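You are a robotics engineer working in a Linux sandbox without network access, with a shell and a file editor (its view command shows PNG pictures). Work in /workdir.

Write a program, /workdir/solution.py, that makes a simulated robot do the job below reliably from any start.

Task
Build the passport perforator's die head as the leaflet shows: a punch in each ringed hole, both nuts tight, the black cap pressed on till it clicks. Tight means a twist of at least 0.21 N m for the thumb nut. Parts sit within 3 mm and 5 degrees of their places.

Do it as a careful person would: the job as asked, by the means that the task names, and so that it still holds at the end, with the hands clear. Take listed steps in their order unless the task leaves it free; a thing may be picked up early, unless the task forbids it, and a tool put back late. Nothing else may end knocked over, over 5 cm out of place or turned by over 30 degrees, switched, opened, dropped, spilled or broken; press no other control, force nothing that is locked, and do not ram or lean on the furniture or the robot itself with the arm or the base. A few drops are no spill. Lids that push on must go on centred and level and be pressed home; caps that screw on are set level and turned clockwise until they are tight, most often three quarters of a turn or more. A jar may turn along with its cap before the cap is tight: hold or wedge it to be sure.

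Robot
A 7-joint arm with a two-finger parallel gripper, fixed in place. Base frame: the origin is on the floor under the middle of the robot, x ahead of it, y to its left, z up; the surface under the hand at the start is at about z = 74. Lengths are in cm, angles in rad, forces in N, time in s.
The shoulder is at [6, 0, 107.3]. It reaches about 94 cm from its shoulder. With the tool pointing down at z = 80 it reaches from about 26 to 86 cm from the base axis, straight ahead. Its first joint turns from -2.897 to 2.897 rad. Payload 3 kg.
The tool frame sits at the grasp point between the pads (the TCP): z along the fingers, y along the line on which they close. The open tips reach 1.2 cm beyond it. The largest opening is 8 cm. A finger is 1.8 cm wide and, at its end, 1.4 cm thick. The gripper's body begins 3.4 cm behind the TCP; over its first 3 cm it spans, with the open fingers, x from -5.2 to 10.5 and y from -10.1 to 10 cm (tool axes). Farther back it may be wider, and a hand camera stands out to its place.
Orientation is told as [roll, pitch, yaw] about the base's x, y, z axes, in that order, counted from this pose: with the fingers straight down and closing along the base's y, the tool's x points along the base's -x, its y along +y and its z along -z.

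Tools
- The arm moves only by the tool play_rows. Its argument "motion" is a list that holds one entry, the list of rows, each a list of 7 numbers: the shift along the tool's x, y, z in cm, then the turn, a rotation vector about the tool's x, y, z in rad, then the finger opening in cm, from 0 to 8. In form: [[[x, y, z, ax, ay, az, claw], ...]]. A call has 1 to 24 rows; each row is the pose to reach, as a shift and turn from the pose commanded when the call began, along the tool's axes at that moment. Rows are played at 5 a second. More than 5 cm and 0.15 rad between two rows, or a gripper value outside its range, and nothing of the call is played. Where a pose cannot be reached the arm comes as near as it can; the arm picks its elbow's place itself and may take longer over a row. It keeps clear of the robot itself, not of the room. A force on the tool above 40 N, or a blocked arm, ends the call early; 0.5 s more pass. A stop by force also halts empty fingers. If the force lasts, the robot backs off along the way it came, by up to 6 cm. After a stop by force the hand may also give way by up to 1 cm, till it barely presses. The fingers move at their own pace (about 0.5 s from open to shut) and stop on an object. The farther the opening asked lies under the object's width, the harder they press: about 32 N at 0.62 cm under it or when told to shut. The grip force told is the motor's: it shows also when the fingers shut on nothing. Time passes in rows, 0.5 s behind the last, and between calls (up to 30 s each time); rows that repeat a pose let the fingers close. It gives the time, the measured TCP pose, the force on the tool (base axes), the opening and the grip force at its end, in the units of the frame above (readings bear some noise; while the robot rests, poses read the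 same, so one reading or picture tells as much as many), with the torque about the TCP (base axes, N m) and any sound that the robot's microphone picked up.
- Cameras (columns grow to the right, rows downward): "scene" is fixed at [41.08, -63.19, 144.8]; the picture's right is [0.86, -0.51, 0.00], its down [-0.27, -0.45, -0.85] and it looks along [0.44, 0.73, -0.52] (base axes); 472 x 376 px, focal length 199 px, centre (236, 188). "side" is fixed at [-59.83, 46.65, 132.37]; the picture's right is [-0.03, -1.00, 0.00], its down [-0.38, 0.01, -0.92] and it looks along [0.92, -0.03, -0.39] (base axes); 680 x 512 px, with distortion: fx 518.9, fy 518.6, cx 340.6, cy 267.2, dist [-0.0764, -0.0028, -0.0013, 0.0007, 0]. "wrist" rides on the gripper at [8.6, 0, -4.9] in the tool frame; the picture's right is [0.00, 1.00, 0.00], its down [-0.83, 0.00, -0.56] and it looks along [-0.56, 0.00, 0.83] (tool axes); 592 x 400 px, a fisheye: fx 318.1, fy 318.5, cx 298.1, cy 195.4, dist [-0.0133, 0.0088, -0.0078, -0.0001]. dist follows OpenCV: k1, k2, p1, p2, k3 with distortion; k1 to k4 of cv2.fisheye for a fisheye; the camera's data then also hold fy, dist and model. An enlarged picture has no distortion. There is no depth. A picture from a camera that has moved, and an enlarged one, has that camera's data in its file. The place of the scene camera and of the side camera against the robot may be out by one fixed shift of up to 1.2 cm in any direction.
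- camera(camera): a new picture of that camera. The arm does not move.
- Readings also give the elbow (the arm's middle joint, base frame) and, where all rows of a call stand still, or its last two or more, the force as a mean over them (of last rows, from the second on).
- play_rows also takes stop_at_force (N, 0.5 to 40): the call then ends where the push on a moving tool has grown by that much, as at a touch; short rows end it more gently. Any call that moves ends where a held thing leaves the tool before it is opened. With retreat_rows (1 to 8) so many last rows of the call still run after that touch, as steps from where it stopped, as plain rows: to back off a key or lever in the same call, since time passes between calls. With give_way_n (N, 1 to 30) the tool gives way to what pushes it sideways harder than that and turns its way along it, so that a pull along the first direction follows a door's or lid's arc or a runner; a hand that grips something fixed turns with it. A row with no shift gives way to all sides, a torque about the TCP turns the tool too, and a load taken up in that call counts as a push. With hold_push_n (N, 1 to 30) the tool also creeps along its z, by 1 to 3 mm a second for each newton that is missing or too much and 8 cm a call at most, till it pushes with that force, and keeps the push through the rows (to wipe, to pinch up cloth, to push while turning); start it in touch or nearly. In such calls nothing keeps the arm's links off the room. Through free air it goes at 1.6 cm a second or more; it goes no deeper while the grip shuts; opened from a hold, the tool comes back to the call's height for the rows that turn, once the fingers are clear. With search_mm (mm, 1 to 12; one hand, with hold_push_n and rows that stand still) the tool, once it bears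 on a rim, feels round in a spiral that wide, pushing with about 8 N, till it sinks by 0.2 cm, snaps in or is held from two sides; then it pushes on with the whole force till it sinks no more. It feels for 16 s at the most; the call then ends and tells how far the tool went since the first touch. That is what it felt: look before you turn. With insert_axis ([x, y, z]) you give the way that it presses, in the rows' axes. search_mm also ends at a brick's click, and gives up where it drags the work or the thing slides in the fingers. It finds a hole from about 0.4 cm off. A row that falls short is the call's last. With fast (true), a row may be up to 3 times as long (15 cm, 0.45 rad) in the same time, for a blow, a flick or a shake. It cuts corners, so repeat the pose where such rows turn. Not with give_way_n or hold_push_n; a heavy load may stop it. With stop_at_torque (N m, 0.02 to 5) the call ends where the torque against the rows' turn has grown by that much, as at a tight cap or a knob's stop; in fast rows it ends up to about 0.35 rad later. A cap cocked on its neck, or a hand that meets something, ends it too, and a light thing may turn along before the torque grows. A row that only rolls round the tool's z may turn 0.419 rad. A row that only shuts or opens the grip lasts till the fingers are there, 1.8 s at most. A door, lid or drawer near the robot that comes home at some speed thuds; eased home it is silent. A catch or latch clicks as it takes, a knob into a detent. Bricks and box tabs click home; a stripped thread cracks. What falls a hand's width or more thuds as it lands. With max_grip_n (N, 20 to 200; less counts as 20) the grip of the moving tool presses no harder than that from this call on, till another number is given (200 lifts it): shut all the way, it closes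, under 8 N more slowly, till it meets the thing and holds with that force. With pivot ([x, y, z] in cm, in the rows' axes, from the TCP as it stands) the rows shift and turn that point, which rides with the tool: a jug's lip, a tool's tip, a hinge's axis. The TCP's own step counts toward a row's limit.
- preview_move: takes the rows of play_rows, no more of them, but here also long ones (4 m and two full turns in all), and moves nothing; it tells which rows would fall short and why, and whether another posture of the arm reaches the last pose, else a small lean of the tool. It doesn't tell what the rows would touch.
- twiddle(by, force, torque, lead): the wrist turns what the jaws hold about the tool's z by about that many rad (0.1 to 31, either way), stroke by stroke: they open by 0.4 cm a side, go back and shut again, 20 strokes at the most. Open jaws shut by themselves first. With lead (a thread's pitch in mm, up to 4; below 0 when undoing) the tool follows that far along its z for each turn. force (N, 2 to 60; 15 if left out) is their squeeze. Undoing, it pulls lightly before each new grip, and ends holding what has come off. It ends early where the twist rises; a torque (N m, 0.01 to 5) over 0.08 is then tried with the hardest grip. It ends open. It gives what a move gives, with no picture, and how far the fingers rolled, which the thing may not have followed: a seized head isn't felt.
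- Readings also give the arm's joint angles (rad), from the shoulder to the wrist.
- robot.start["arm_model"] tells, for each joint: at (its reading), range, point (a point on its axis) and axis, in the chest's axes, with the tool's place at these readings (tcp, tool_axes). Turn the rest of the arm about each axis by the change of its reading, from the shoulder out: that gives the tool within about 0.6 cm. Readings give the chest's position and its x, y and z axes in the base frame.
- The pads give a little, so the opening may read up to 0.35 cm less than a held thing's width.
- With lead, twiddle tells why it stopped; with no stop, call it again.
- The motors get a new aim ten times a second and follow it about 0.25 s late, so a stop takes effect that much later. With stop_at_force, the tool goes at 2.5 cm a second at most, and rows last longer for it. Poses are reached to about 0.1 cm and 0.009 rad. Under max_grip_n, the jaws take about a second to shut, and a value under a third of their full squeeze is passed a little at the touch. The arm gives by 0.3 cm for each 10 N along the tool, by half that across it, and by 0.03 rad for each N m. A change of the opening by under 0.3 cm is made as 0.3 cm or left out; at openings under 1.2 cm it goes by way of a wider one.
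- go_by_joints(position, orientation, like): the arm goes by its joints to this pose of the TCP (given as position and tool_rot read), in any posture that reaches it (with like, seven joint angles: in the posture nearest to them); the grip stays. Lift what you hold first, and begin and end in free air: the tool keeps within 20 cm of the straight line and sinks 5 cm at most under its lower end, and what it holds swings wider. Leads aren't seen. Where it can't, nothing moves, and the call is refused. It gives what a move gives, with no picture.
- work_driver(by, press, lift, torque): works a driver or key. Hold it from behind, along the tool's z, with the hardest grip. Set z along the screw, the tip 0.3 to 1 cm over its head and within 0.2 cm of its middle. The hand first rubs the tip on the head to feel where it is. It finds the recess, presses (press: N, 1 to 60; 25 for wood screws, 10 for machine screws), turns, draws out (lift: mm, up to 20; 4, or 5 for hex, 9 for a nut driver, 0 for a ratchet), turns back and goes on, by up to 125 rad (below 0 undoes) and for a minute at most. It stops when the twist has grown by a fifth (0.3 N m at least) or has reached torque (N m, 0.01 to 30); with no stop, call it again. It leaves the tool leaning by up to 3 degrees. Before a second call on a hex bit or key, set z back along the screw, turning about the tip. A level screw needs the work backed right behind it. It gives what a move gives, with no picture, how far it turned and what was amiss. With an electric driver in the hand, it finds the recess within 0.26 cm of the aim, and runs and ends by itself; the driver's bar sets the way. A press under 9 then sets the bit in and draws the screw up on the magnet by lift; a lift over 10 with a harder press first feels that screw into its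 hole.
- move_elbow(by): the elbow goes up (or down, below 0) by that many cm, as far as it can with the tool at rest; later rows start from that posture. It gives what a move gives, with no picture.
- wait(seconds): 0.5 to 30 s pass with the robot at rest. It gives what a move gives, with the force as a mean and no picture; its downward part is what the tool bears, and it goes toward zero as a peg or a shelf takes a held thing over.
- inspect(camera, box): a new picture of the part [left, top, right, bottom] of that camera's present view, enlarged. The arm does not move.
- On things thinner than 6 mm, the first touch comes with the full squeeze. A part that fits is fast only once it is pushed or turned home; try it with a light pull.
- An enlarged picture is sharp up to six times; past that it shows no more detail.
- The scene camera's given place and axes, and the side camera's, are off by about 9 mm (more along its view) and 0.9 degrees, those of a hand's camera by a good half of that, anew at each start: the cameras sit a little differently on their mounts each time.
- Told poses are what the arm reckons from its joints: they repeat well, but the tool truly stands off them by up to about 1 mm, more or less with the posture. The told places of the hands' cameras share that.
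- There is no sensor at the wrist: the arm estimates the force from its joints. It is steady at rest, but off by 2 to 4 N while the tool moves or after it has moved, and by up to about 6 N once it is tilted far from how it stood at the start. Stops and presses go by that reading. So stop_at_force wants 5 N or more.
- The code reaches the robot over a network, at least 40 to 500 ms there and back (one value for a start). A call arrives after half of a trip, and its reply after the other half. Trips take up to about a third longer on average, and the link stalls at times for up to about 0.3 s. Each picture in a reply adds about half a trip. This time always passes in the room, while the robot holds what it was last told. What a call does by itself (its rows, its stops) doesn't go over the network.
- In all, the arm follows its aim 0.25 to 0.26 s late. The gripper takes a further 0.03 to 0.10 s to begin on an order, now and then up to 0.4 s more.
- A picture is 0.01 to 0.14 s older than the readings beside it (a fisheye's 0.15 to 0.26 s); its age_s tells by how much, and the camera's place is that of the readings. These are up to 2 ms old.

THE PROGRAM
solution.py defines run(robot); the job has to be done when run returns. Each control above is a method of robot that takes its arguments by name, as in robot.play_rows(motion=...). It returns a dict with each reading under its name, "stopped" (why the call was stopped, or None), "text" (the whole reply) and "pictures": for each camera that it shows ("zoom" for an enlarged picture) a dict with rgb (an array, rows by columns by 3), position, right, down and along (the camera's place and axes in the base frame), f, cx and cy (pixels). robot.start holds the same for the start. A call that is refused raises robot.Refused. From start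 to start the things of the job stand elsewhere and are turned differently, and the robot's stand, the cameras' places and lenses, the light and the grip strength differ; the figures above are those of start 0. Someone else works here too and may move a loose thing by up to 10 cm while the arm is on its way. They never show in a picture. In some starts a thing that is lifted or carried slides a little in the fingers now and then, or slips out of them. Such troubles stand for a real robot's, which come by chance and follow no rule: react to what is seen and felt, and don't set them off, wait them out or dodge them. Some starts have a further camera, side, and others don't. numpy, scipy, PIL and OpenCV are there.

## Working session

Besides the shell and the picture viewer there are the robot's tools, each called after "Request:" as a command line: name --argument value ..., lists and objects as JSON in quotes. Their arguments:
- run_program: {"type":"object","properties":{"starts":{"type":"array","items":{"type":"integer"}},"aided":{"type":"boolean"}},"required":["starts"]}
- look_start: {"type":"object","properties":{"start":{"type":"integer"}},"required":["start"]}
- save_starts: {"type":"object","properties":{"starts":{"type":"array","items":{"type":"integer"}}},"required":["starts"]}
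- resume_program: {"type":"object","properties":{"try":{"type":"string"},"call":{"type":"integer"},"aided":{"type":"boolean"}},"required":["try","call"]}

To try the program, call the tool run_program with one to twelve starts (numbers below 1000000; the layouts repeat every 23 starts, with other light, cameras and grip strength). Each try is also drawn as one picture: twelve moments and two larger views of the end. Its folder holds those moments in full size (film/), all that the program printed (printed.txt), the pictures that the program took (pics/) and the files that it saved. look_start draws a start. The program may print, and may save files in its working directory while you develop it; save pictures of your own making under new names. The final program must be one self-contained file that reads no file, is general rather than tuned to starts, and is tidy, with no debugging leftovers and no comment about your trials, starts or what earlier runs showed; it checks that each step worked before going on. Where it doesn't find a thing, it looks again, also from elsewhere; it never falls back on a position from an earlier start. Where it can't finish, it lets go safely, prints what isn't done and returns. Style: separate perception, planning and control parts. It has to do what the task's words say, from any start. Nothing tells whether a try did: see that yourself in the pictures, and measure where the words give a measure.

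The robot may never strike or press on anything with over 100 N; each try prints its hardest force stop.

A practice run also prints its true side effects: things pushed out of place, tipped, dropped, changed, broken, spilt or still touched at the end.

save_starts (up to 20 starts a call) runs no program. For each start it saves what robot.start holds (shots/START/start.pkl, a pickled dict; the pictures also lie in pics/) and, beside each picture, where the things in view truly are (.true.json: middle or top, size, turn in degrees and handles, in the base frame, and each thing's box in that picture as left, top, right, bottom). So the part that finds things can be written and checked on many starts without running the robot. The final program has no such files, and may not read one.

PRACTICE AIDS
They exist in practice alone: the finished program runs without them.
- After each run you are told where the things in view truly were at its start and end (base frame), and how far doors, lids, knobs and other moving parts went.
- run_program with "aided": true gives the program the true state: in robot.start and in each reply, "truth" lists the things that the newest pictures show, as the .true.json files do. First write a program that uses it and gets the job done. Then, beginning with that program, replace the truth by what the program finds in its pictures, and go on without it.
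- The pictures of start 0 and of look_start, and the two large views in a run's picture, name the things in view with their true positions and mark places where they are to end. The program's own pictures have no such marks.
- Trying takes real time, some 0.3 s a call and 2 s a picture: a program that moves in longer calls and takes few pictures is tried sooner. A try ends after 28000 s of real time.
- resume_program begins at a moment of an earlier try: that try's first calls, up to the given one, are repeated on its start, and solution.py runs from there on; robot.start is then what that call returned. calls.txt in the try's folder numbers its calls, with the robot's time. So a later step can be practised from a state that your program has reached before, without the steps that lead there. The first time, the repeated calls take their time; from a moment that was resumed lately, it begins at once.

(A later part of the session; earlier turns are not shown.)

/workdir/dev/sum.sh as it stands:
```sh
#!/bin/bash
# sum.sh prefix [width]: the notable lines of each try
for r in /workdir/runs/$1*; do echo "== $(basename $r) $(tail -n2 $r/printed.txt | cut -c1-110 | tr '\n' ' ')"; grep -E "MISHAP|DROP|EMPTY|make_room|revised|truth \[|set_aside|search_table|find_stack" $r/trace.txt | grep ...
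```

Request:
run_program --starts '[1,3,6,12,17,100,101,102,103,104]' --aided true

```text
start 1: the program ran to its end; ended at 1251 s after 572 calls; force stops 0; side effects: none; picture: runs/040_start1/film.png
truly, at the start (base frame, cm): die shoe middle [24.6, 44.4, 78.5], turned -178.0 degrees; die plate middle [7.5, 53.9, 75.1], turned 43.0 degrees; punch holder middle [12.6, 71.2, 75.9], turned -45.0 degrees; backing plate middle [3.2, 70.7, 76.2], turned 136.0 degrees; die punch middle [64.2, 34.8, 75.9], turned -35.0 degrees; die punch middle [60.1, 31.1, 75.9], turned -77.0 degrees; die punch middle [70.5, 42.0, 75.9], turned 98.0 degrees; die punch middle [74.3, 50.4, 75.9], turned -2.0 degrees; die punch middle [33.7, 24.0, 75.9], turned 152.0 degrees; die punch middle [41.2, 36.5, 75.9], turned 130.0 degrees; die punch middle [46.5, 36.1, 75.9], turned -36.0 degrees; die punch middle [33.4, 64.6, 75.9], turned -78.0 degrees; urethane spring middle [42.5, 14.6, 75.2], turned 150.0 degrees; urethane spring middle [34.6, 56.4, 75.2], turned 178.0 degrees; thumb nut middle [48.1, 26.1, 74.7], turned 154.0 degrees; thumb nut middle [62.5, 24.0, 74.7], turned 9.0 degrees
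truly, at the end (base frame, cm): die shoe middle [24.6, 44.3, 78.5], turned -176.0 degrees; die plate middle [24.6, 44.3, 76.1], turned 3.0 degrees; punch holder middle [24.6, 44.3, 79.4], turned 3.0 degrees; backing plate middle [24.5, 44.3, 81.7], turned -176.0 degrees; die punch middle [26.7, 44.4, 79.0], turned -150.0 degrees; die punch middle [24.5, 46.0, 79.0], turned -77.0 degrees; die punch middle [28.9, 42.7, 79.0], turned -97.0 degrees; die punch middle [28.7, 46.3, 79.0], turned -58.0 degrees; die punch middle [20.3, 45.8, 79.0], turned -116.0 degrees; die punch middle [24.7, 42.5, 79.0], turned -175.0 degrees; die punch middle [22.5, 44.1, 79.0], turned -137.0 degrees; die punch middle [20.5, 42.3, 79.0], turned 28.0 degrees; urethane spring middle [31.6, 44.8, 77.6], turned -153.0 degrees; urethane spring middle [17.6, 43.9, 77.6], turned -174.0 degrees; thumb nut middle [31.6, 44.8, 82.2], turned 164.0 degrees; thumb nut middle [17.6, 43.9, 82.2], turned 3.0 degrees
The die head is built.
calls 572 sim 1251 real 2074 cpu 183 drops 0 MB 203

start 3: the program ran to its end; ended at 878 s after 428 calls; force stops 0; side effects: none; picture: runs/040_start3/film.png
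truly, at the start (base frame, cm): die shoe middle [39.7, 35.7, 78.5], turned -116.0 degrees; die plate middle [20.0, 58.4, 75.6], turned -32.0 degrees; punch holder middle [34.4, 48.5, 74.5], turned 56.0 degrees; backing plate middle [27.4, 77.7, 76.2], turned -10.0 degrees; die punch middle [59.4, 45.1, 75.9], turned -123.0 degrees; die punch middle [73.0, 21.9, 75.9], turned 26.0 degrees; die punch middle [80.8, 40.7, 75.9], turned -146.0 degrees; die punch middle [68.8, 18.0, 75.9], turned -40.0 degrees; die punch middle [51.3, 32.6, 75.9], turned -120.0 degrees; die punch middle [67.8, 39.9, 75.9], turned -148.0 degrees; die punch middle [58.1, 21.6, 75.9], turned -96.0 degrees; die punch middle [49.9, 28.0, 75.9], turned -129.0 degrees; urethane spring middle [44.5, 56.9, 75.2], turned -161.0 degrees; urethane spring middle [60.7, 13.2, 75.2], turned 138.0 degrees; thumb nut middle [50.4, 22.1, 74.7], turned 147.0 degrees; thumb nut middle [54.6, 43.8, 74.7], turned -95.0 degrees
truly, at the end (base frame, cm): die shoe middle [39.6, 35.7, 78.5], turned -116.0 degrees; die plate middle [39.6, 35.8, 76.1], turned -116.0 degrees; punch holder middle [39.6, 35.7, 79.4], turned 64.0 degrees; backing plate middle [39.6, 35.7, 81.7], turned -116.0 degrees; urethane spring middle [36.6, 29.4, 77.6], turned 179.0 degrees; urethane spring middle [42.6, 42.1, 77.6], turned 174.0 degrees; thumb nut middle [42.6, 42.0, 82.3], turned -148.0 degrees; thumb nut middle [36.6, 29.4, 82.2], turned -130.0 degrees; strike cap middle [39.6, 35.7, 82.4], turned -56.0 degrees; punch block middle [67.2, 31.8, 75.2], turned -45.0 degrees; leaflet middle [63.5, 63.8, 87.3], turned -45.0 degrees; die plate rest middle [25.3, 70.2, 74.7], turned -37.0 degrees
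The die head is built.
calls 428 sim 878 real 1390 cpu 121 drops 0 MB 218

start 6: the program ran to its end; ended at 980 s after 463 calls; force stops 0; side effects: none; picture: runs/040_start6/film.png
truly, at the start (base frame, cm): die shoe middle [38.9, 50.0, 78.5], turned 94.0 degrees; die plate middle [10.7, 62.9, 75.0], turned 101.0 degrees; punch holder middle [21.7, 69.8, 75.9], turned -42.0 degrees; backing plate middle [35.8, 79.5, 75.6], turned 57.0 degrees; die punch middle [59.2, 45.9, 75.9], turned -76.0 degrees; die punch middle [58.4, 7.0, 75.9], turned 160.0 degrees; die punch middle [47.2, 35.6, 75.9], turned -51.0 degrees; die punch middle [54.8, 15.3, 75.9], turned 32.0 degrees; die punch middle [71.5, 16.1, 75.9], turned 135.0 degrees; die punch middle [55.1, 27.3, 75.9], turned -71.0 degrees; die punch middle [55.9, 43.8, 75.9], turned -135.0 degrees; die punch middle [55.1, 51.8, 75.9], turned 25.0 degrees; urethane spring middle [38.1, 33.3, 75.2], turned 175.0 degrees; urethane spring middle [78.7, 40.6, 75.2], turned -172.0 degrees; thumb nut middle [61.0, 24.6, 74.7], turned 30.0 degrees; thumb nut middle [62.4, 14.3, 74.7], turned 48.0 degrees
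truly, at the end (base frame, cm): die shoe middle [38.8, 49.9, 78.5], turned 94.0 degrees; die plate middle [38.9, 49.9, 76.1], turned 94.0 degrees; punch holder middle [38.8, 49.9, 79.4], turned -86.0 degrees; backing plate middle [38.8, 49.9, 81.7], turned -86.0 degrees; die punch middle [37.4, 45.6, 79.0], turned -54.0 degrees; die punch middle [40.4, 54.3, 79.0], turned 122.0 degrees; die punch middle [38.7, 52.0, 79.0], turned -20.0 degrees; die punch middle [36.8, 54.0, 79.0], turned 18.0 degrees; die punch middle [39.0, 47.8, 79.0], turned 120.0 degrees; die punch middle [37.0, 49.8, 79.0], turned -42.0 degrees; die punch middle [40.6, 50.1, 79.0], turned -147.0 degrees; die punch middle [40.9, 45.9, 79.0], turned 75.0 degrees; urethane spring middle [38.3, 56.9, 77.6], turned -176.0 degrees; urethane spring middle [39.4, 43.0, 77.6], turned -79.0 degrees; thumb nut middle [39.3, 43.0, 82.2], turned -73.0 degrees; thumb nut middle [38.3, 56.9, 82.2], turned 99.0 degrees
The die head is built.
calls 463 sim 980 real 1655 cpu 169 drops 0 MB 219

start 12: the program ran to its end; ended at 886 s after 380 calls; force stops 0; side effects: none; picture: runs/040_start12/film.png
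truly, at the start (base frame, cm): die shoe middle [39.7, 45.7, 78.5], turned -61.0 degrees; die plate middle [1.6, 59.6, 75.3], turned -177.0 degrees; punch holder middle [10.1, 69.4, 75.9], turned -55.0 degrees; backing plate middle [15.3, 84.2, 75.6], turned -156.0 degrees; die punch middle [25.7, 26.5, 75.9], turned -68.0 degrees; die punch middle [70.4, 37.0, 75.9], turned 76.0 degrees; die punch middle [74.4, 29.5, 75.9], turned 140.0 degrees; die punch middle [18.3, 34.9, 75.9], turned 84.0 degrees; die punch middle [30.0, 37.7, 75.9], turned 152.0 degrees; die punch middle [37.2, 31.1, 75.9], turned -73.0 degrees; die punch middle [22.3, 24.9, 75.9], turned 144.0 degrees; die punch middle [29.4, 28.3, 75.9], turned 106.0 degrees; urethane spring middle [31.9, 22.7, 75.2], turned 9.0 degrees; urethane spring middle [42.8, 30.6, 75.2], turned 161.0 degrees; thumb nut middle [62.1, 33.8, 74.7], turned -60.0 degrees; thumb nut middle [47.0, 14.7, 74.7], turned 75.0 degrees
truly, at the end (base frame, cm): die shoe middle [39.7, 45.7, 78.5], turned -61.0 degrees; die plate middle [39.7, 45.7, 76.1], turned 119.0 degrees; punch holder middle [39.7, 45.7, 79.4], turned -61.0 degrees; backing plate middle [15.3, 84.3, 75.6], turned -156.0 degrees; die punch middle [39.3, 50.3, 79.0], turned -106.0 degrees; die punch middle [40.2, 41.1, 79.0], turned 73.0 degrees; die punch middle [43.3, 42.9, 79.0], turned 56.0 degrees; die punch middle [41.3, 46.6, 79.0], turned -23.0 degrees; die punch middle [40.4, 54.7, 74.5], turned 36.0 degrees; die punch middle [40.7, 43.8, 79.0], turned 4.0 degrees; die punch middle [38.7, 47.5, 79.0], turned -52.0 degrees; die punch middle [38.2, 44.8, 79.0], turned -158.0 degrees; urethane spring middle [36.2, 51.8, 77.6], turned 29.0 degrees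; urethane spring middle [43.1, 39.6, 77.6], turned 146.0 degrees; thumb nut middle [62.1, 33.8, 74.7], turned -60.0 degrees; thumb nut middle [47.0, 14.7, 74.7], turned 75.0 degrees
Stopped: the punch can't be grasped. Not done: seat a punch (1x), seat a backing plate (1x), seat a thumb nut (2x), run down a thumb nut (2x), tighten a thumb nut (2x), seat a cap (1x), press the cap home (1x).
calls 380 sim 886 real 1105 cpu 179 drops 0 MB 217

start 17: the program ran to its end; ended at 811 s after 392 calls; force stops 0; side effects: none; picture: runs/040_start17/film.png
truly, at the start (base frame, cm): die shoe middle [34.9, 51.7, 78.5], turned -46.0 degrees; die plate middle [10.0, 56.7, 75.1], turned 22.0 degrees; punch holder middle [20.0, 44.8, 74.5], turned 57.0 degrees; backing plate middle [1.8, 76.5, 75.9], turned -39.0 degrees; die punch middle [61.7, 28.2, 75.9], turned -37.0 degrees; die punch middle [40.2, 56.5, 75.9], turned 32.0 degrees; die punch middle [59.0, 46.0, 75.9], turned 59.0 degrees; die punch middle [21.4, 69.1, 75.9], turned -48.0 degrees; die punch middle [55.0, 24.3, 75.9], turned -157.0 degrees; die punch middle [73.8, 35.8, 75.9], turned -83.0 degrees; die punch middle [50.5, 26.0, 75.9], turned -79.0 degrees; die punch middle [40.6, 39.7, 75.9], turned -8.0 degrees; urethane spring middle [43.0, 20.0, 75.2], turned 11.0 degrees; urethane spring middle [44.1, 29.8, 75.2], turned -125.0 degrees; thumb nut middle [31.6, 31.5, 74.7], turned 24.0 degrees; thumb nut middle [28.9, 40.7, 74.7], turned -88.0 degrees
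truly, at the end (base frame, cm): die shoe middle [34.9, 51.7, 78.5], turned -46.0 degrees; die plate middle [35.0, 51.7, 76.1], turned -46.0 degrees; punch holder middle [34.9, 51.8, 79.4], turned 133.0 degrees; backing plate middle [1.8, 76.5, 75.9], turned -39.0 degrees; die punch middle [36.2, 53.1, 79.0], turned -148.0 degrees; die punch middle [30.7, 53.6, 79.0], turned -25.0 degrees; die punch middle [36.3, 50.2, 79.0], turned 16.0 degrees; die punch middle [36.4, 47.5, 79.0], turned 143.0 degrees; die punch middle [33.6, 50.5, 79.0], turned -21.0 degrees; die punch middle [39.0, 50.0, 79.0], turned -54.0 degrees; die punch middle [33.4, 56.1, 79.0], turned -47.0 degrees; die punch middle [33.4, 53.3, 79.0], turned 72.0 degrees; urethane spring middle [30.1, 56.8, 77.6], turned 56.0 degrees; urethane spring middle [39.8, 46.7, 77.6], turned -112.0 degrees; thumb nut middle [31.6, 31.5, 74.7], turned 24.0 degrees; thumb nut middle [28.9, 40.7, 74.7], turned -88.0 degrees
Stopped: dev stop. Not done: seat a backing plate (1x), seat a thumb nut (2x), run down a thumb nut (2x), tighten a thumb nut (2x), seat a cap (1x), press the cap home (1x).
calls 392 sim 811 real 1064 cpu 165 drops 0 MB 218

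start 100: the program ran to its end; ended at 1384 s after 651 calls; force stops 0; side effects: dh nut0 on the floor; picture: runs/040_start100/film.png
truly, at the start (base frame, cm): die shoe middle [43.3, 38.9, 78.5], turned 132.0 degrees; die plate middle [19.6, 45.2, 75.2], turned 87.0 degrees; punch holder middle [28.6, 59.3, 75.9], turned -56.0 degrees; backing plate middle [31.6, 71.3, 76.1], turned -42.0 degrees; die punch middle [88.8, 26.2, 75.9], turned 168.0 degrees; die punch middle [57.4, 36.2, 75.9], turned -27.0 degrees; die punch middle [58.8, 26.2, 75.9], turned 43.0 degrees; die punch middle [57.0, 41.2, 75.9], turned 91.0 degrees; die punch middle [68.8, 3.5, 75.9], turned 148.0 degrees; die punch middle [45.9, 26.1, 75.9], turned 159.0 degrees; die punch middle [45.1, 16.9, 75.9], turned 86.0 degrees; die punch middle [59.8, 29.7, 75.9], turned -52.0 degrees; urethane spring middle [50.7, 49.6, 75.2], turned 43.0 degrees; urethane spring middle [55.6, 8.9, 75.2], turned -158.0 degrees; thumb nut middle [33.6, 33.7, 74.7], turned -38.0 degrees; thumb nut middle [51.6, 25.6, 74.7], turned -173.0 degrees
truly, at the end (base frame, cm): die shoe middle [43.4, 38.9, 78.5], turned 131.0 degrees; die plate middle [43.4, 39.0, 76.1], turned -48.0 degrees; punch holder middle [43.4, 39.0, 79.4], turned -48.0 degrees; backing plate middle [43.4, 39.0, 81.7], turned -49.0 degrees; die punch middle [47.5, 37.0, 79.0], turned 5.0 degrees; die punch middle [44.8, 34.6, 79.0], turned 125.0 degrees; die punch middle [42.1, 37.8, 79.0], turned -132.0 degrees; die punch middle [39.3, 40.9, 79.0], turned -71.0 degrees; die punch middle [44.8, 37.4, 79.0], turned 162.0 degrees; die punch middle [41.9, 40.5, 79.0], turned 65.0 degrees; die punch middle [42.0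, 43.3, 79.0], turned -53.0 degrees; die punch middle [44.8, 40.2, 79.0], turned -67.0 degrees; urethane spring middle [38.7, 44.2, 77.6], turned 66.0 degrees; urethane spring middle [48.0, 33.6, 77.6], turned -115.0 degrees; thumb nut middle [403.7, 576.5, -60.6], turned -178.0 degrees; thumb nut middle [51.6, 25.6, 74.7], turned -173.0 degrees
Stopped: dev stop. Not done: seat a thumb nut (2x), run down a thumb nut (2x), tighten a thumb nut (2x), seat a cap (1x), press the cap home (1x).
calls 651 sim 1384 real 1977 cpu 423 drops 4 MB 253

start 101: the program ran to its end; ended at 994 s after 401 calls; force stops 0; side effects: none; picture: runs/040_start101/film.png
truly, at the start (base frame, cm): die shoe middle [52.6, 59.0, 78.5], turned -45.0 degrees; die plate middle [29.7, 81.7, 75.3], turned 126.0 degrees; punch holder middle [41.4, 54.1, 74.5], turned 129.0 degrees; backing plate middle [19.9, 63.3, 74.8], turned 135.0 degrees; die punch middle [34.4, 45.3, 75.9], turned 167.0 degrees; die punch middle [44.9, 33.4, 75.9], turned -180.0 degrees; die punch middle [62.9, 49.8, 75.9], turned -179.0 degrees; die punch middle [48.1, 35.5, 75.9], turned -176.0 degrees; die punch middle [60.0, 18.7, 75.9], turned -117.0 degrees; die punch middle [77.7, 24.8, 75.9], turned 121.0 degrees; die punch middle [56.2, 24.8, 75.9], turned 125.0 degrees; die punch middle [52.7, 31.6, 75.9], turned 38.0 degrees; urethane spring middle [73.8, 49.0, 75.2], turned -163.0 degrees; urethane spring middle [56.6, 35.8, 75.2], turned 6.0 degrees; thumb nut middle [60.7, 42.6, 74.7], turned -155.0 degrees; thumb nut middle [82.5, 26.0, 74.7], turned 153.0 degrees
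truly, at the end (base frame, cm): die shoe middle [52.6, 59.0, 78.5], turned -45.0 degrees; die plate middle [52.6, 59.0, 76.1], turned 135.0 degrees; punch holder middle [52.7, 58.9, 79.4], turned 135.0 degrees; backing plate middle [60.1, 65.3, 74.8], turned 136.0 degrees; die punch middle [51.0, 63.2, 79.0], turned -108.0 degrees; die punch middle [48.4, 60.6, 79.0], turned 113.0 degrees; die punch middle [54.4, 54.7, 79.0], turned -67.0 degrees; die punch middle [51.2, 60.4, 79.0], turned -155.0 degrees; die punch middle [54.2, 57.5, 79.0], turned -108.0 degrees; die punch middle [56.9, 57.2, 79.0], turned -62.0 degrees; die punch middle [51.3, 57.7, 79.0], turned -28.0 degrees; die punch middle [53.9, 60.2, 79.0], turned -54.0 degrees; thumb nut middle [60.7, 42.6, 74.7], turned -155.0 degrees; thumb nut middle [82.5, 26.0, 74.7], turned 153.0 degrees; strike cap middle [53.2, 42.6, 74.9], turned -136.0 degrees; leaflet middle [74.7, 68.1, 87.3], turned -45.0 degrees
Stopped: the backing plate can't be grasped. Not done: seat a backing plate (1x), seat a thumb nut (2x), run down a thumb nut (2x), tighten a thumb nut (2x), seat a cap (1x), press the cap home (1x).
calls 401 sim 994 real 1204 cpu 207 drops 3 MB 203

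start 102: the program ran to its end; ended at 714 s after 358 calls; force stops 0; side effects: none; picture: runs/040_start102/film.png
truly, at the start (base frame, cm): die shoe middle [47.9, 22.1, 78.5], turned -144.0 degrees; die plate middle [18.9, 50.1, 74.5], turned 150.0 degrees; punch holder middle [40.3, 39.6, 74.5], turned 165.0 degrees; backing plate middle [42.9, 71.5, 75.1], turned 80.0 degrees; die punch middle [67.5, 9.6, 75.9], turned -97.0 degrees; die punch middle [62.8, 21.2, 75.9], turned -141.0 degrees; die punch middle [57.1, 14.2, 75.9], turned 2.0 degrees; die punch middle [57.7, 31.5, 75.9], turned 173.0 degrees; die punch middle [82.2, 33.8, 75.9], turned -28.0 degrees; die punch middle [73.7, 4.2, 75.9], turned -71.0 degrees; die punch middle [61.2, 34.4, 75.9], turned 39.0 degrees; die punch middle [77.4, 13.1, 75.9], turned -115.0 degrees; urethane spring middle [73.5, -3.1, 75.2], turned -100.0 degrees; urethane spring middle [49.1, 46.6, 75.2], turned -53.0 degrees; thumb nut middle [66.2, 17.4, 74.7], turned -108.0 degrees; thumb nut middle [63.4, 11.9, 74.7], turned 121.0 degrees
truly, at the end (base frame, cm): die shoe middle [47.9, 22.1, 78.5], turned -144.0 degrees; die plate middle [48.0, 22.1, 76.1], turned 36.0 degrees; punch holder middle [47.9, 22.0, 79.4], turned -145.0 degrees; backing plate middle [47.9, 22.0, 81.7], turned 35.0 degrees; die punch middle [48.9, 20.6, 79.0], turned -46.0 degrees; die punch middle [46.3, 20.8, 79.0], turned 162.0 degrees; die punch middle [45.5, 18.1, 79.0], turned -175.0 degrees; die punch middle [43.5, 21.0, 79.0], turned 73.0 degrees; die punch middle [50.3, 25.9, 79.0], turned 100.0 degrees; die punch middle [49.6, 23.2, 79.0], turned 60.0 degrees; die punch middle [46.8, 23.5,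 79.0], turned -42.0 degrees; die punch middle [52.4, 23.0, 79.0], turned 171.0 degrees; urethane spring middle [42.3, 18.0, 77.6], turned -83.0 degrees; urethane spring middle [53.6, 26.1, 77.6], turned -82.0 degrees; thumb nut middle [66.2, 17.4, 74.7], turned -108.0 degrees; thumb nut middle [63.4, 11.9, 74.7], turned 121.0 degrees
Stopped: dev stop. Not done: seat a thumb nut (2x), run down a thumb nut (2x), tighten a thumb nut (2x), seat a cap (1x), press the cap home (1x).
calls 358 sim 714 real 1093 cpu 135 drops 3 MB 217

start 103: the program ran to its end; ended at 1415 s after 596 calls; force stops 0; side effects: none; picture: runs/040_start103/film.png
truly, at the start (base frame, cm): die shoe middle [41.9, 54.9, 78.5], turned -29.0 degrees; die plate middle [20.2, 66.2, 75.7], turned -52.0 degrees; punch holder middle [32.7, 47.2, 74.5], turned 131.0 degrees; backing plate middle [32.0, 72.3, 75.9], turned -104.0 degrees; die punch middle [58.7, 59.5, 75.9], turned 70.0 degrees; die punch middle [49.6, 64.6, 75.9], turned 108.0 degrees; die punch middle [57.6, 39.1, 75.9], turned -14.0 degrees; die punch middle [68.1, 16.5, 75.9], turned 16.0 degrees; die punch middle [54.9, 50.4, 75.9], turned 137.0 degrees; die punch middle [49.2, 35.4, 75.9], turned -141.0 degrees; die punch middle [52.6, 24.7, 75.9], turned -44.0 degrees; die punch middle [55.0, 33.2, 75.9], turned 116.0 degrees; urethane spring middle [71.6, 23.9, 75.2], turned -14.0 degrees; urethane spring middle [77.8, 21.8, 75.2], turned -137.0 degrees; thumb nut middle [53.8, 44.9, 74.7], turned -174.0 degrees; thumb nut middle [46.9, 28.4, 74.7], turned -122.0 degrees
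truly, at the end (base frame, cm): die shoe middle [41.8, 54.8, 78.5], turned -30.0 degrees; die plate middle [41.8, 54.8, 76.1], turned -30.0 degrees; punch holder middle [41.8, 54.9, 79.4], turned 150.0 degrees; backing plate middle [41.8, 54.8, 81.7], turned -30.0 degrees; urethane spring middle [35.7, 58.3, 77.6], turned 36.0 degrees; urethane spring middle [47.9, 51.4, 77.6], turned -99.0 degrees; thumb nut middle [47.9, 51.4, 82.2], turned 178.0 degrees; thumb nut middle [35.7, 58.3, 82.2], turned -104.0 degrees; strike cap middle [79.8, 52.7, 74.9], turned 107.0 degrees; punch block middle [67.2, 38.9, 75.2], turned -45.0 degrees; leaflet middle [64.3, 71.3, 87.3], turned -45.0 degrees
Stopped: the cap can't be grasped. Not done: seat a cap (1x), press the cap home (1x).
calls 596 sim 1414 real 2253 cpu 245 drops 4 MB 208

start 104: the program ran to its end; ended at 1146 s after 477 calls; force stops 0; side effects: none; picture: runs/040_start104/film.png
truly, at the start (base frame, cm): die shoe middle [39.7, 45.7, 78.5], turned -61.0 degrees; die plate middle [1.6, 59.6, 75.3], turned -177.0 degrees; punch holder middle [10.1, 69.4, 75.9], turned -55.0 degrees; backing plate middle [15.3, 84.2, 75.6], turned -156.0 degrees; die punch middle [25.7, 26.5, 75.9], turned -68.0 degrees; die punch middle [70.4, 37.0, 75.9], turned 76.0 degrees; die punch middle [74.4, 29.5, 75.9], turned 140.0 degrees; die punch middle [18.3, 34.9, 75.9], turned 84.0 degrees; die punch middle [30.0, 37.7, 75.9], turned 152.0 degrees; die punch middle [37.2, 31.1, 75.9], turned -73.0 degrees; die punch middle [22.3, 24.9, 75.9], turned 144.0 degrees; die punch middle [29.4, 28.3, 75.9], turned 106.0 degrees; urethane spring middle [31.9, 22.7, 75.2], turned 9.0 degrees; urethane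 spring middle [42.8, 30.6, 75.2], turned 161.0 degrees; thumb nut middle [62.1, 33.8, 74.7], turned -60.0 degrees; thumb nut middle [47.0, 14.7, 74.7], turned 75.0 degrees
truly, at the end (base frame, cm): die shoe middle [39.7, 45.7, 78.5], turned -61.0 degrees; die plate middle [39.8, 45.8, 76.1], turned 119.0 degrees; punch holder middle [39.7, 45.8, 79.4], turned -61.0 degrees; backing plate middle [39.8, 45.8, 81.7], turned -61.0 degrees; die punch middle [38.7, 47.6, 79.0], turned -125.0 degrees; die punch middle [39.2, 50.2, 79.0], turned 13.0 degrees; die punch middle [43.3, 43.0, 79.0], turned 142.0 degrees; die punch middle [40.7, 43.9, 79.0], turned 38.0 degrees; die punch middle [40.2, 41.2, 79.0], turned -101.0 degrees; die punch middle [38.1, 44.9, 79.0], turned -114.0 degrees; die punch middle [36.0, 48.5, 79.0], turned -104.0 degrees; die punch middle [41.3, 46.7, 79.0], turned -87.0 degrees; urethane spring middle [36.3, 51.8, 77.6], turned 23.0 degrees; urethane spring middle [43.1, 39.6, 77.6], turned -179.0 degrees; thumb nut middle [43.1, 39.6, 82.2], turned -122.0 degrees; thumb nut middle [36.3, 51.8, 82.2], turned 115.0 degrees
The die head is built.
calls 477 sim 1146 real 1925 cpu 189 drops 5 MB 209
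```

```bash
cd /workdir && ls && cat dev/cfg.json && wc -l src/* && ls runs | tail -15
```

```text
dev
pics
runs
shots
solution.py
src
start0
tmp
{"12": {"plant": {"7": "corridor", "9": "corridor"}, "stop": 13}, "17": {"plant": {"7": "corridor", "9": "corridor"}, "stop": 13},
 "100": {"drop":{"die plate":0.8,"punch holder":0.8,"backing plate":0.8,"spring":0.3},"most":4,"stop":14},
 "101": {"drop":{"die plate":0.8,"punch holder":0.8,"backing plate":0.8,"spring":0.3},"most":4,"stop":14},
 "102": {"drop":{"die plate":0.8,"punch holder":0.8,"backing plate":0.8,"spring":0.3},"most":4,"stop":14},
 "103": {"drop":{"punch":0.3,"thumb nut":0.7,"cap":0.8},"most":5},
 "104": {"drop":{"punch":0.3,"thumb nut":0.7,"cap":0.8},"most":5}}
     6 src/00_head.py
   111 src/10_geometry.py
   314 src/20_parts.py
   111 src/30_views.py
   174 src/35_fit.py
    72 src/37_calib.py
   101 src/40_detect.py
   338 src/45_scene.py
    86 src/50_kinematics.py
   381 src/55_plan.py
   129 src/60_arm.py
   546 src/70_job.py
  2369 total
039_start3
039_start36
039_start5
039_start6
039_start8
040_start1
040_start100
040_start101
040_start102
040_start103
040_start104
040_start12
040_start17
040_start3
040_start6
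```

```bash
cd /workdir && dev/sum.sh 040 200 12 2>&1 | head -120
```

```text
== 040_start1 The die head is built. calls 572 sim 1251 real 2074 cpu 183 drops 0 MB 203 
103 MISHAP the punch holder slipped out of the fingers
115 new punch holder@[16.17 66.39 75.49]T0.06 err [-0.01 0.07 0.09]
187 MISHAP the punch doesn't go home
204 MISHAP the punch doesn't go home
205 > set_aside .
253 MISHAP the fingers didn't shut on the punch
263 new punch@[27.67 54.96 74.3]T1.45 err [0.06 0.04 0.03]
273 EMPTY SEAT
273 > set_aside
278 MISHAP a part has left its seat
287 new punch@[28.92 46.36 76.99] err [0.11 -0.02 -0.11]
351 > set_aside .
== 040_start100 Stopped: dev stop. Not done: seat a thumb nut (2x), run down a thumb nut (2x), tighten a thumb nut (2x), seat  calls 651 sim 1384 real 1977 cpu 423 drops 4 MB 253 
46 DROP die plate u 0.79 [34.6 33.03 87.4]/[2.41 -0. -0.22]
57 revised: gone thumb nut@[33.57 33.57 74.] | new die plate@[34.96 33.29 75.33]T0.16 err [0. -0.02 -0.07] | missing ['thumb nut']
57 truth [([33.8, 33.7, 74.9], 9)]
66 new | missing ['thumb nut']
66 truth [([33.8, 33.7, 74.9], 9)]
66 > search_table
103 new | missing ['thumb nut']
103 truth [([33.8, 33.7, 74.9], 9)]
106 MISHAP the die plate isn't in its place
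116 new die plate@[33.8 28.11 73.98] err [0. -0.09 -0.02] | missing ['thumb nut']
116 truth [([403.7, 576.5, -60.6], 90)]
125 new | missing ['thumb nut']
== 040_start101 Stopped: the backing plate can't be grasped. Not done: seat a backing plate (1x), seat a thumb nut (2x), run d calls 401 sim 994 real 1204 cpu 207 drops 3 MB 203 
43 > set_aside .
45 DROP die plate u 0.01 [30.5 80.52 85.85]/[2.2 -0.48 -0.02]
58 new die plate@[30.06 80.24 75.13]T0.13 err [-0.07 -0.03 -0.07]
60 MISHAP the die plate isn't in its place
69 new die plate@[24.5 84.5 74.66]T0.08 err [-0.01 0.02 -0.04]
78 > set_aside .
151 DROP punch holder u 1.11 [45.82 50.91 85.85]/[2.36 0. 0.]
163 new punch holder@[45.13 51.62 73.95] err [-0.07 0.02 -0.05]
327 DROP backing plate u 1.19 [55.79 62.22 86.72]/[-0.27 -0. 0.]
339 new backing plate@[60.06 65.32 75.04] err [-0.04 0.02 1.01]
339 MISHAP the backing plate can't be grasped
349 new
== 040_start102 Stopped: dev stop. Not done: seat a thumb nut (2x), run down a thumb nut (2x), tighten a thumb nut (2x), seat  calls 358 sim 714 real 1093 cpu 135 drops 3 MB 217 
46 DROP die plate u 0.00 [20.17 49.35 83.97]/[2.62 0.01 -0.05]
57 new die plate@[18.92 50.22 74.15] err [0.01 0.11 -0.05]
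108 DROP spring u 0.56 [52.99 33.02 86.97]/[0.51 -0. -0.]
119 new spring@[52.73 35.59 74.] err [0.03 0.19 0.05]
323 DROP backing plate u 0.11 [42.74 71.56 89.03]/[-2.48 0.11 0.01]
335 new backing plate@[42.77 71.78 74.14] err [-0.03 0.2 -0.18]
== 040_start103 Stopped: the cap can't be grasped. Not done: seat a cap (1x), press the cap home (1x). calls 596 sim 1414 real 2253 cpu 245 drops 4 MB 208 
121 DROP punch u 0.63 [46.41 54.22 85.22]/[1.23 0. 0.]
132 new punch@[50.54 55.02 74.3]T1.45 err [0.06 -0.09 0.03]
253 MISHAP the punch can't be grasped
264 new
285 > set_aside .
295 MISHAP the punch isn't in its place
305 new punch@[31.81 50.28 74.3]T1.45 err [-0.02 -0.07 0.03]
316 DROP punch u 0.84 [36.91 56.08 85.14]/[2.1 1.18 -0.01]
328 new punch@[40.28 45.26 74.3]T1.45 err [-0.01 -0.04 0.03]
376 DROP thumb nut u 0.85 [48. 51.38 85.93]/[2.54 -0. -0.01]
388 new thumb nut@[48.01 51.42 82.13] err [0.01 -0.09 -0.12]
396 DROP thumb nut u 0.01 [46.86 28.41 83.73]/[-0.79 -0. -0.]
== 040_start104 The die head is built. calls 477 sim 1146 real 1925 cpu 189 drops 5 MB 209 
138 DROP punch u 0.68 [40.26 41.17 94.19]/[2.69 -0.01 0.]
149 new punch@[36.87 36.59 74.3]T1.45 err [0.03 0.01 0.03]
175 DROP punch u 0.05 [37.17 31.14 87.22]/[-1.05 0. -0.]
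186 new punch@[27.77 25.44 74.3]T1.45 err [-0.03 -0.04 0.03]
235 DROP punch u 1.14 [37.25 44.89 85.26]/[3.12 1.18 0.01]
246 new punch@[38.36 44.96 76.99]T0.06 err [0.14 0.04 -0.12]
293 DROP punch u 1.01 [36.02 48.66 85.23]/[2.08 0.26 0.]
304 new punch@[36. 48.48 76.94] err [-0.01 0.01 -0.16]
335 DROP thumb nut u 1.04 [43.09 39.6 86.12]/[1.11 -0. 0.]
346 new thumb nut@[43.11 39.63 82.14] err [0.02 0.01 -0.11]
== 040_start12 Stopped: the punch can't be grasped. Not done: seat a punch (1x), seat a backing plate (1x), seat a thumb nut  calls 380 sim 886 real 1105 cpu 179 drops 0 MB 217 
157 DROP corridor [-0.91 -2.66 6.]
166 new punch@[39.23 56.25 74.3]T1.45 err [-0.05 0.03 0.03]
213 DROP corridor [-1.91 -2.73 5.]
223 new punch@[37.35 62.35 74.3]T1.45 err [-0.04 -0.02 0.03]
272 > set_aside .
280 MISHAP the punch isn't in its place
290 new punch@[31.72 61.47 74.3]T1.45 err [-0.04 0.07 0.03]
311 MISHAP the punch can't be grasped
322 new
322 MISHAP the punch can't be grasped
332 new
332 MISHAP the punch can't be grasped
== 040_start17 Stopped: dev stop. Not done: seat a backing plate (1x), seat a thumb nut (2x), run down a thumb nut (2x), tigh calls 392 sim 811 real 1064 cpu 165 drops 0 MB 218 
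172 DROP corridor [13.81 -2.92 8.]
181 revised: gone punch@[40.29 56.4 74.] | new punch@[43.69 56.93 74.3]T1.45 err [0.21 -0.13 0.03] | missing ['punch']
181 truth [([40.2, 53.1, 74.5], 82)]
193 new punch@[38.83 54.16 74.3]T1.45 err [0.16 -0.04 0.03]
240 DROP corridor [19. -3.8 4.]
250 new punch@[43.68 51.95 74.] err [0.18 -0.15 0.]
294 > set_aside .
322 MISHAP the punch can't be grasped
333 revised: gone punch@[38.68 54. 74.3]T1.45 | new punch@[38.84 54.18 74.3]T1.45 err [0.17 -0.02 0.03]
353 > set_aside .
362 MISHAP the punch isn't in its place
371 new punch@[43.57 40.68 74.3]T1.45 err [0.12 -0.09 0.03]
== 040_start3 The die head is built. calls 428 sim 878 real 1390 cpu 121 drops 0 MB 218 
== 040_start6 The die head is built. calls 463 sim 980 real 1655 cpu 169 drops 0 MB 219 
47 MISHAP the die plate slipped out of the fingers
58 new die plate@[10.84 63.92 74.69]T0.25 err [-0.04 -0.08 -0.02]
67 MISHAP the die plate slipped out of the fingers
77 new die plate@[14.37 60.79 75.26]T0.22 err [-0.09 -0.16 -0.04]
```

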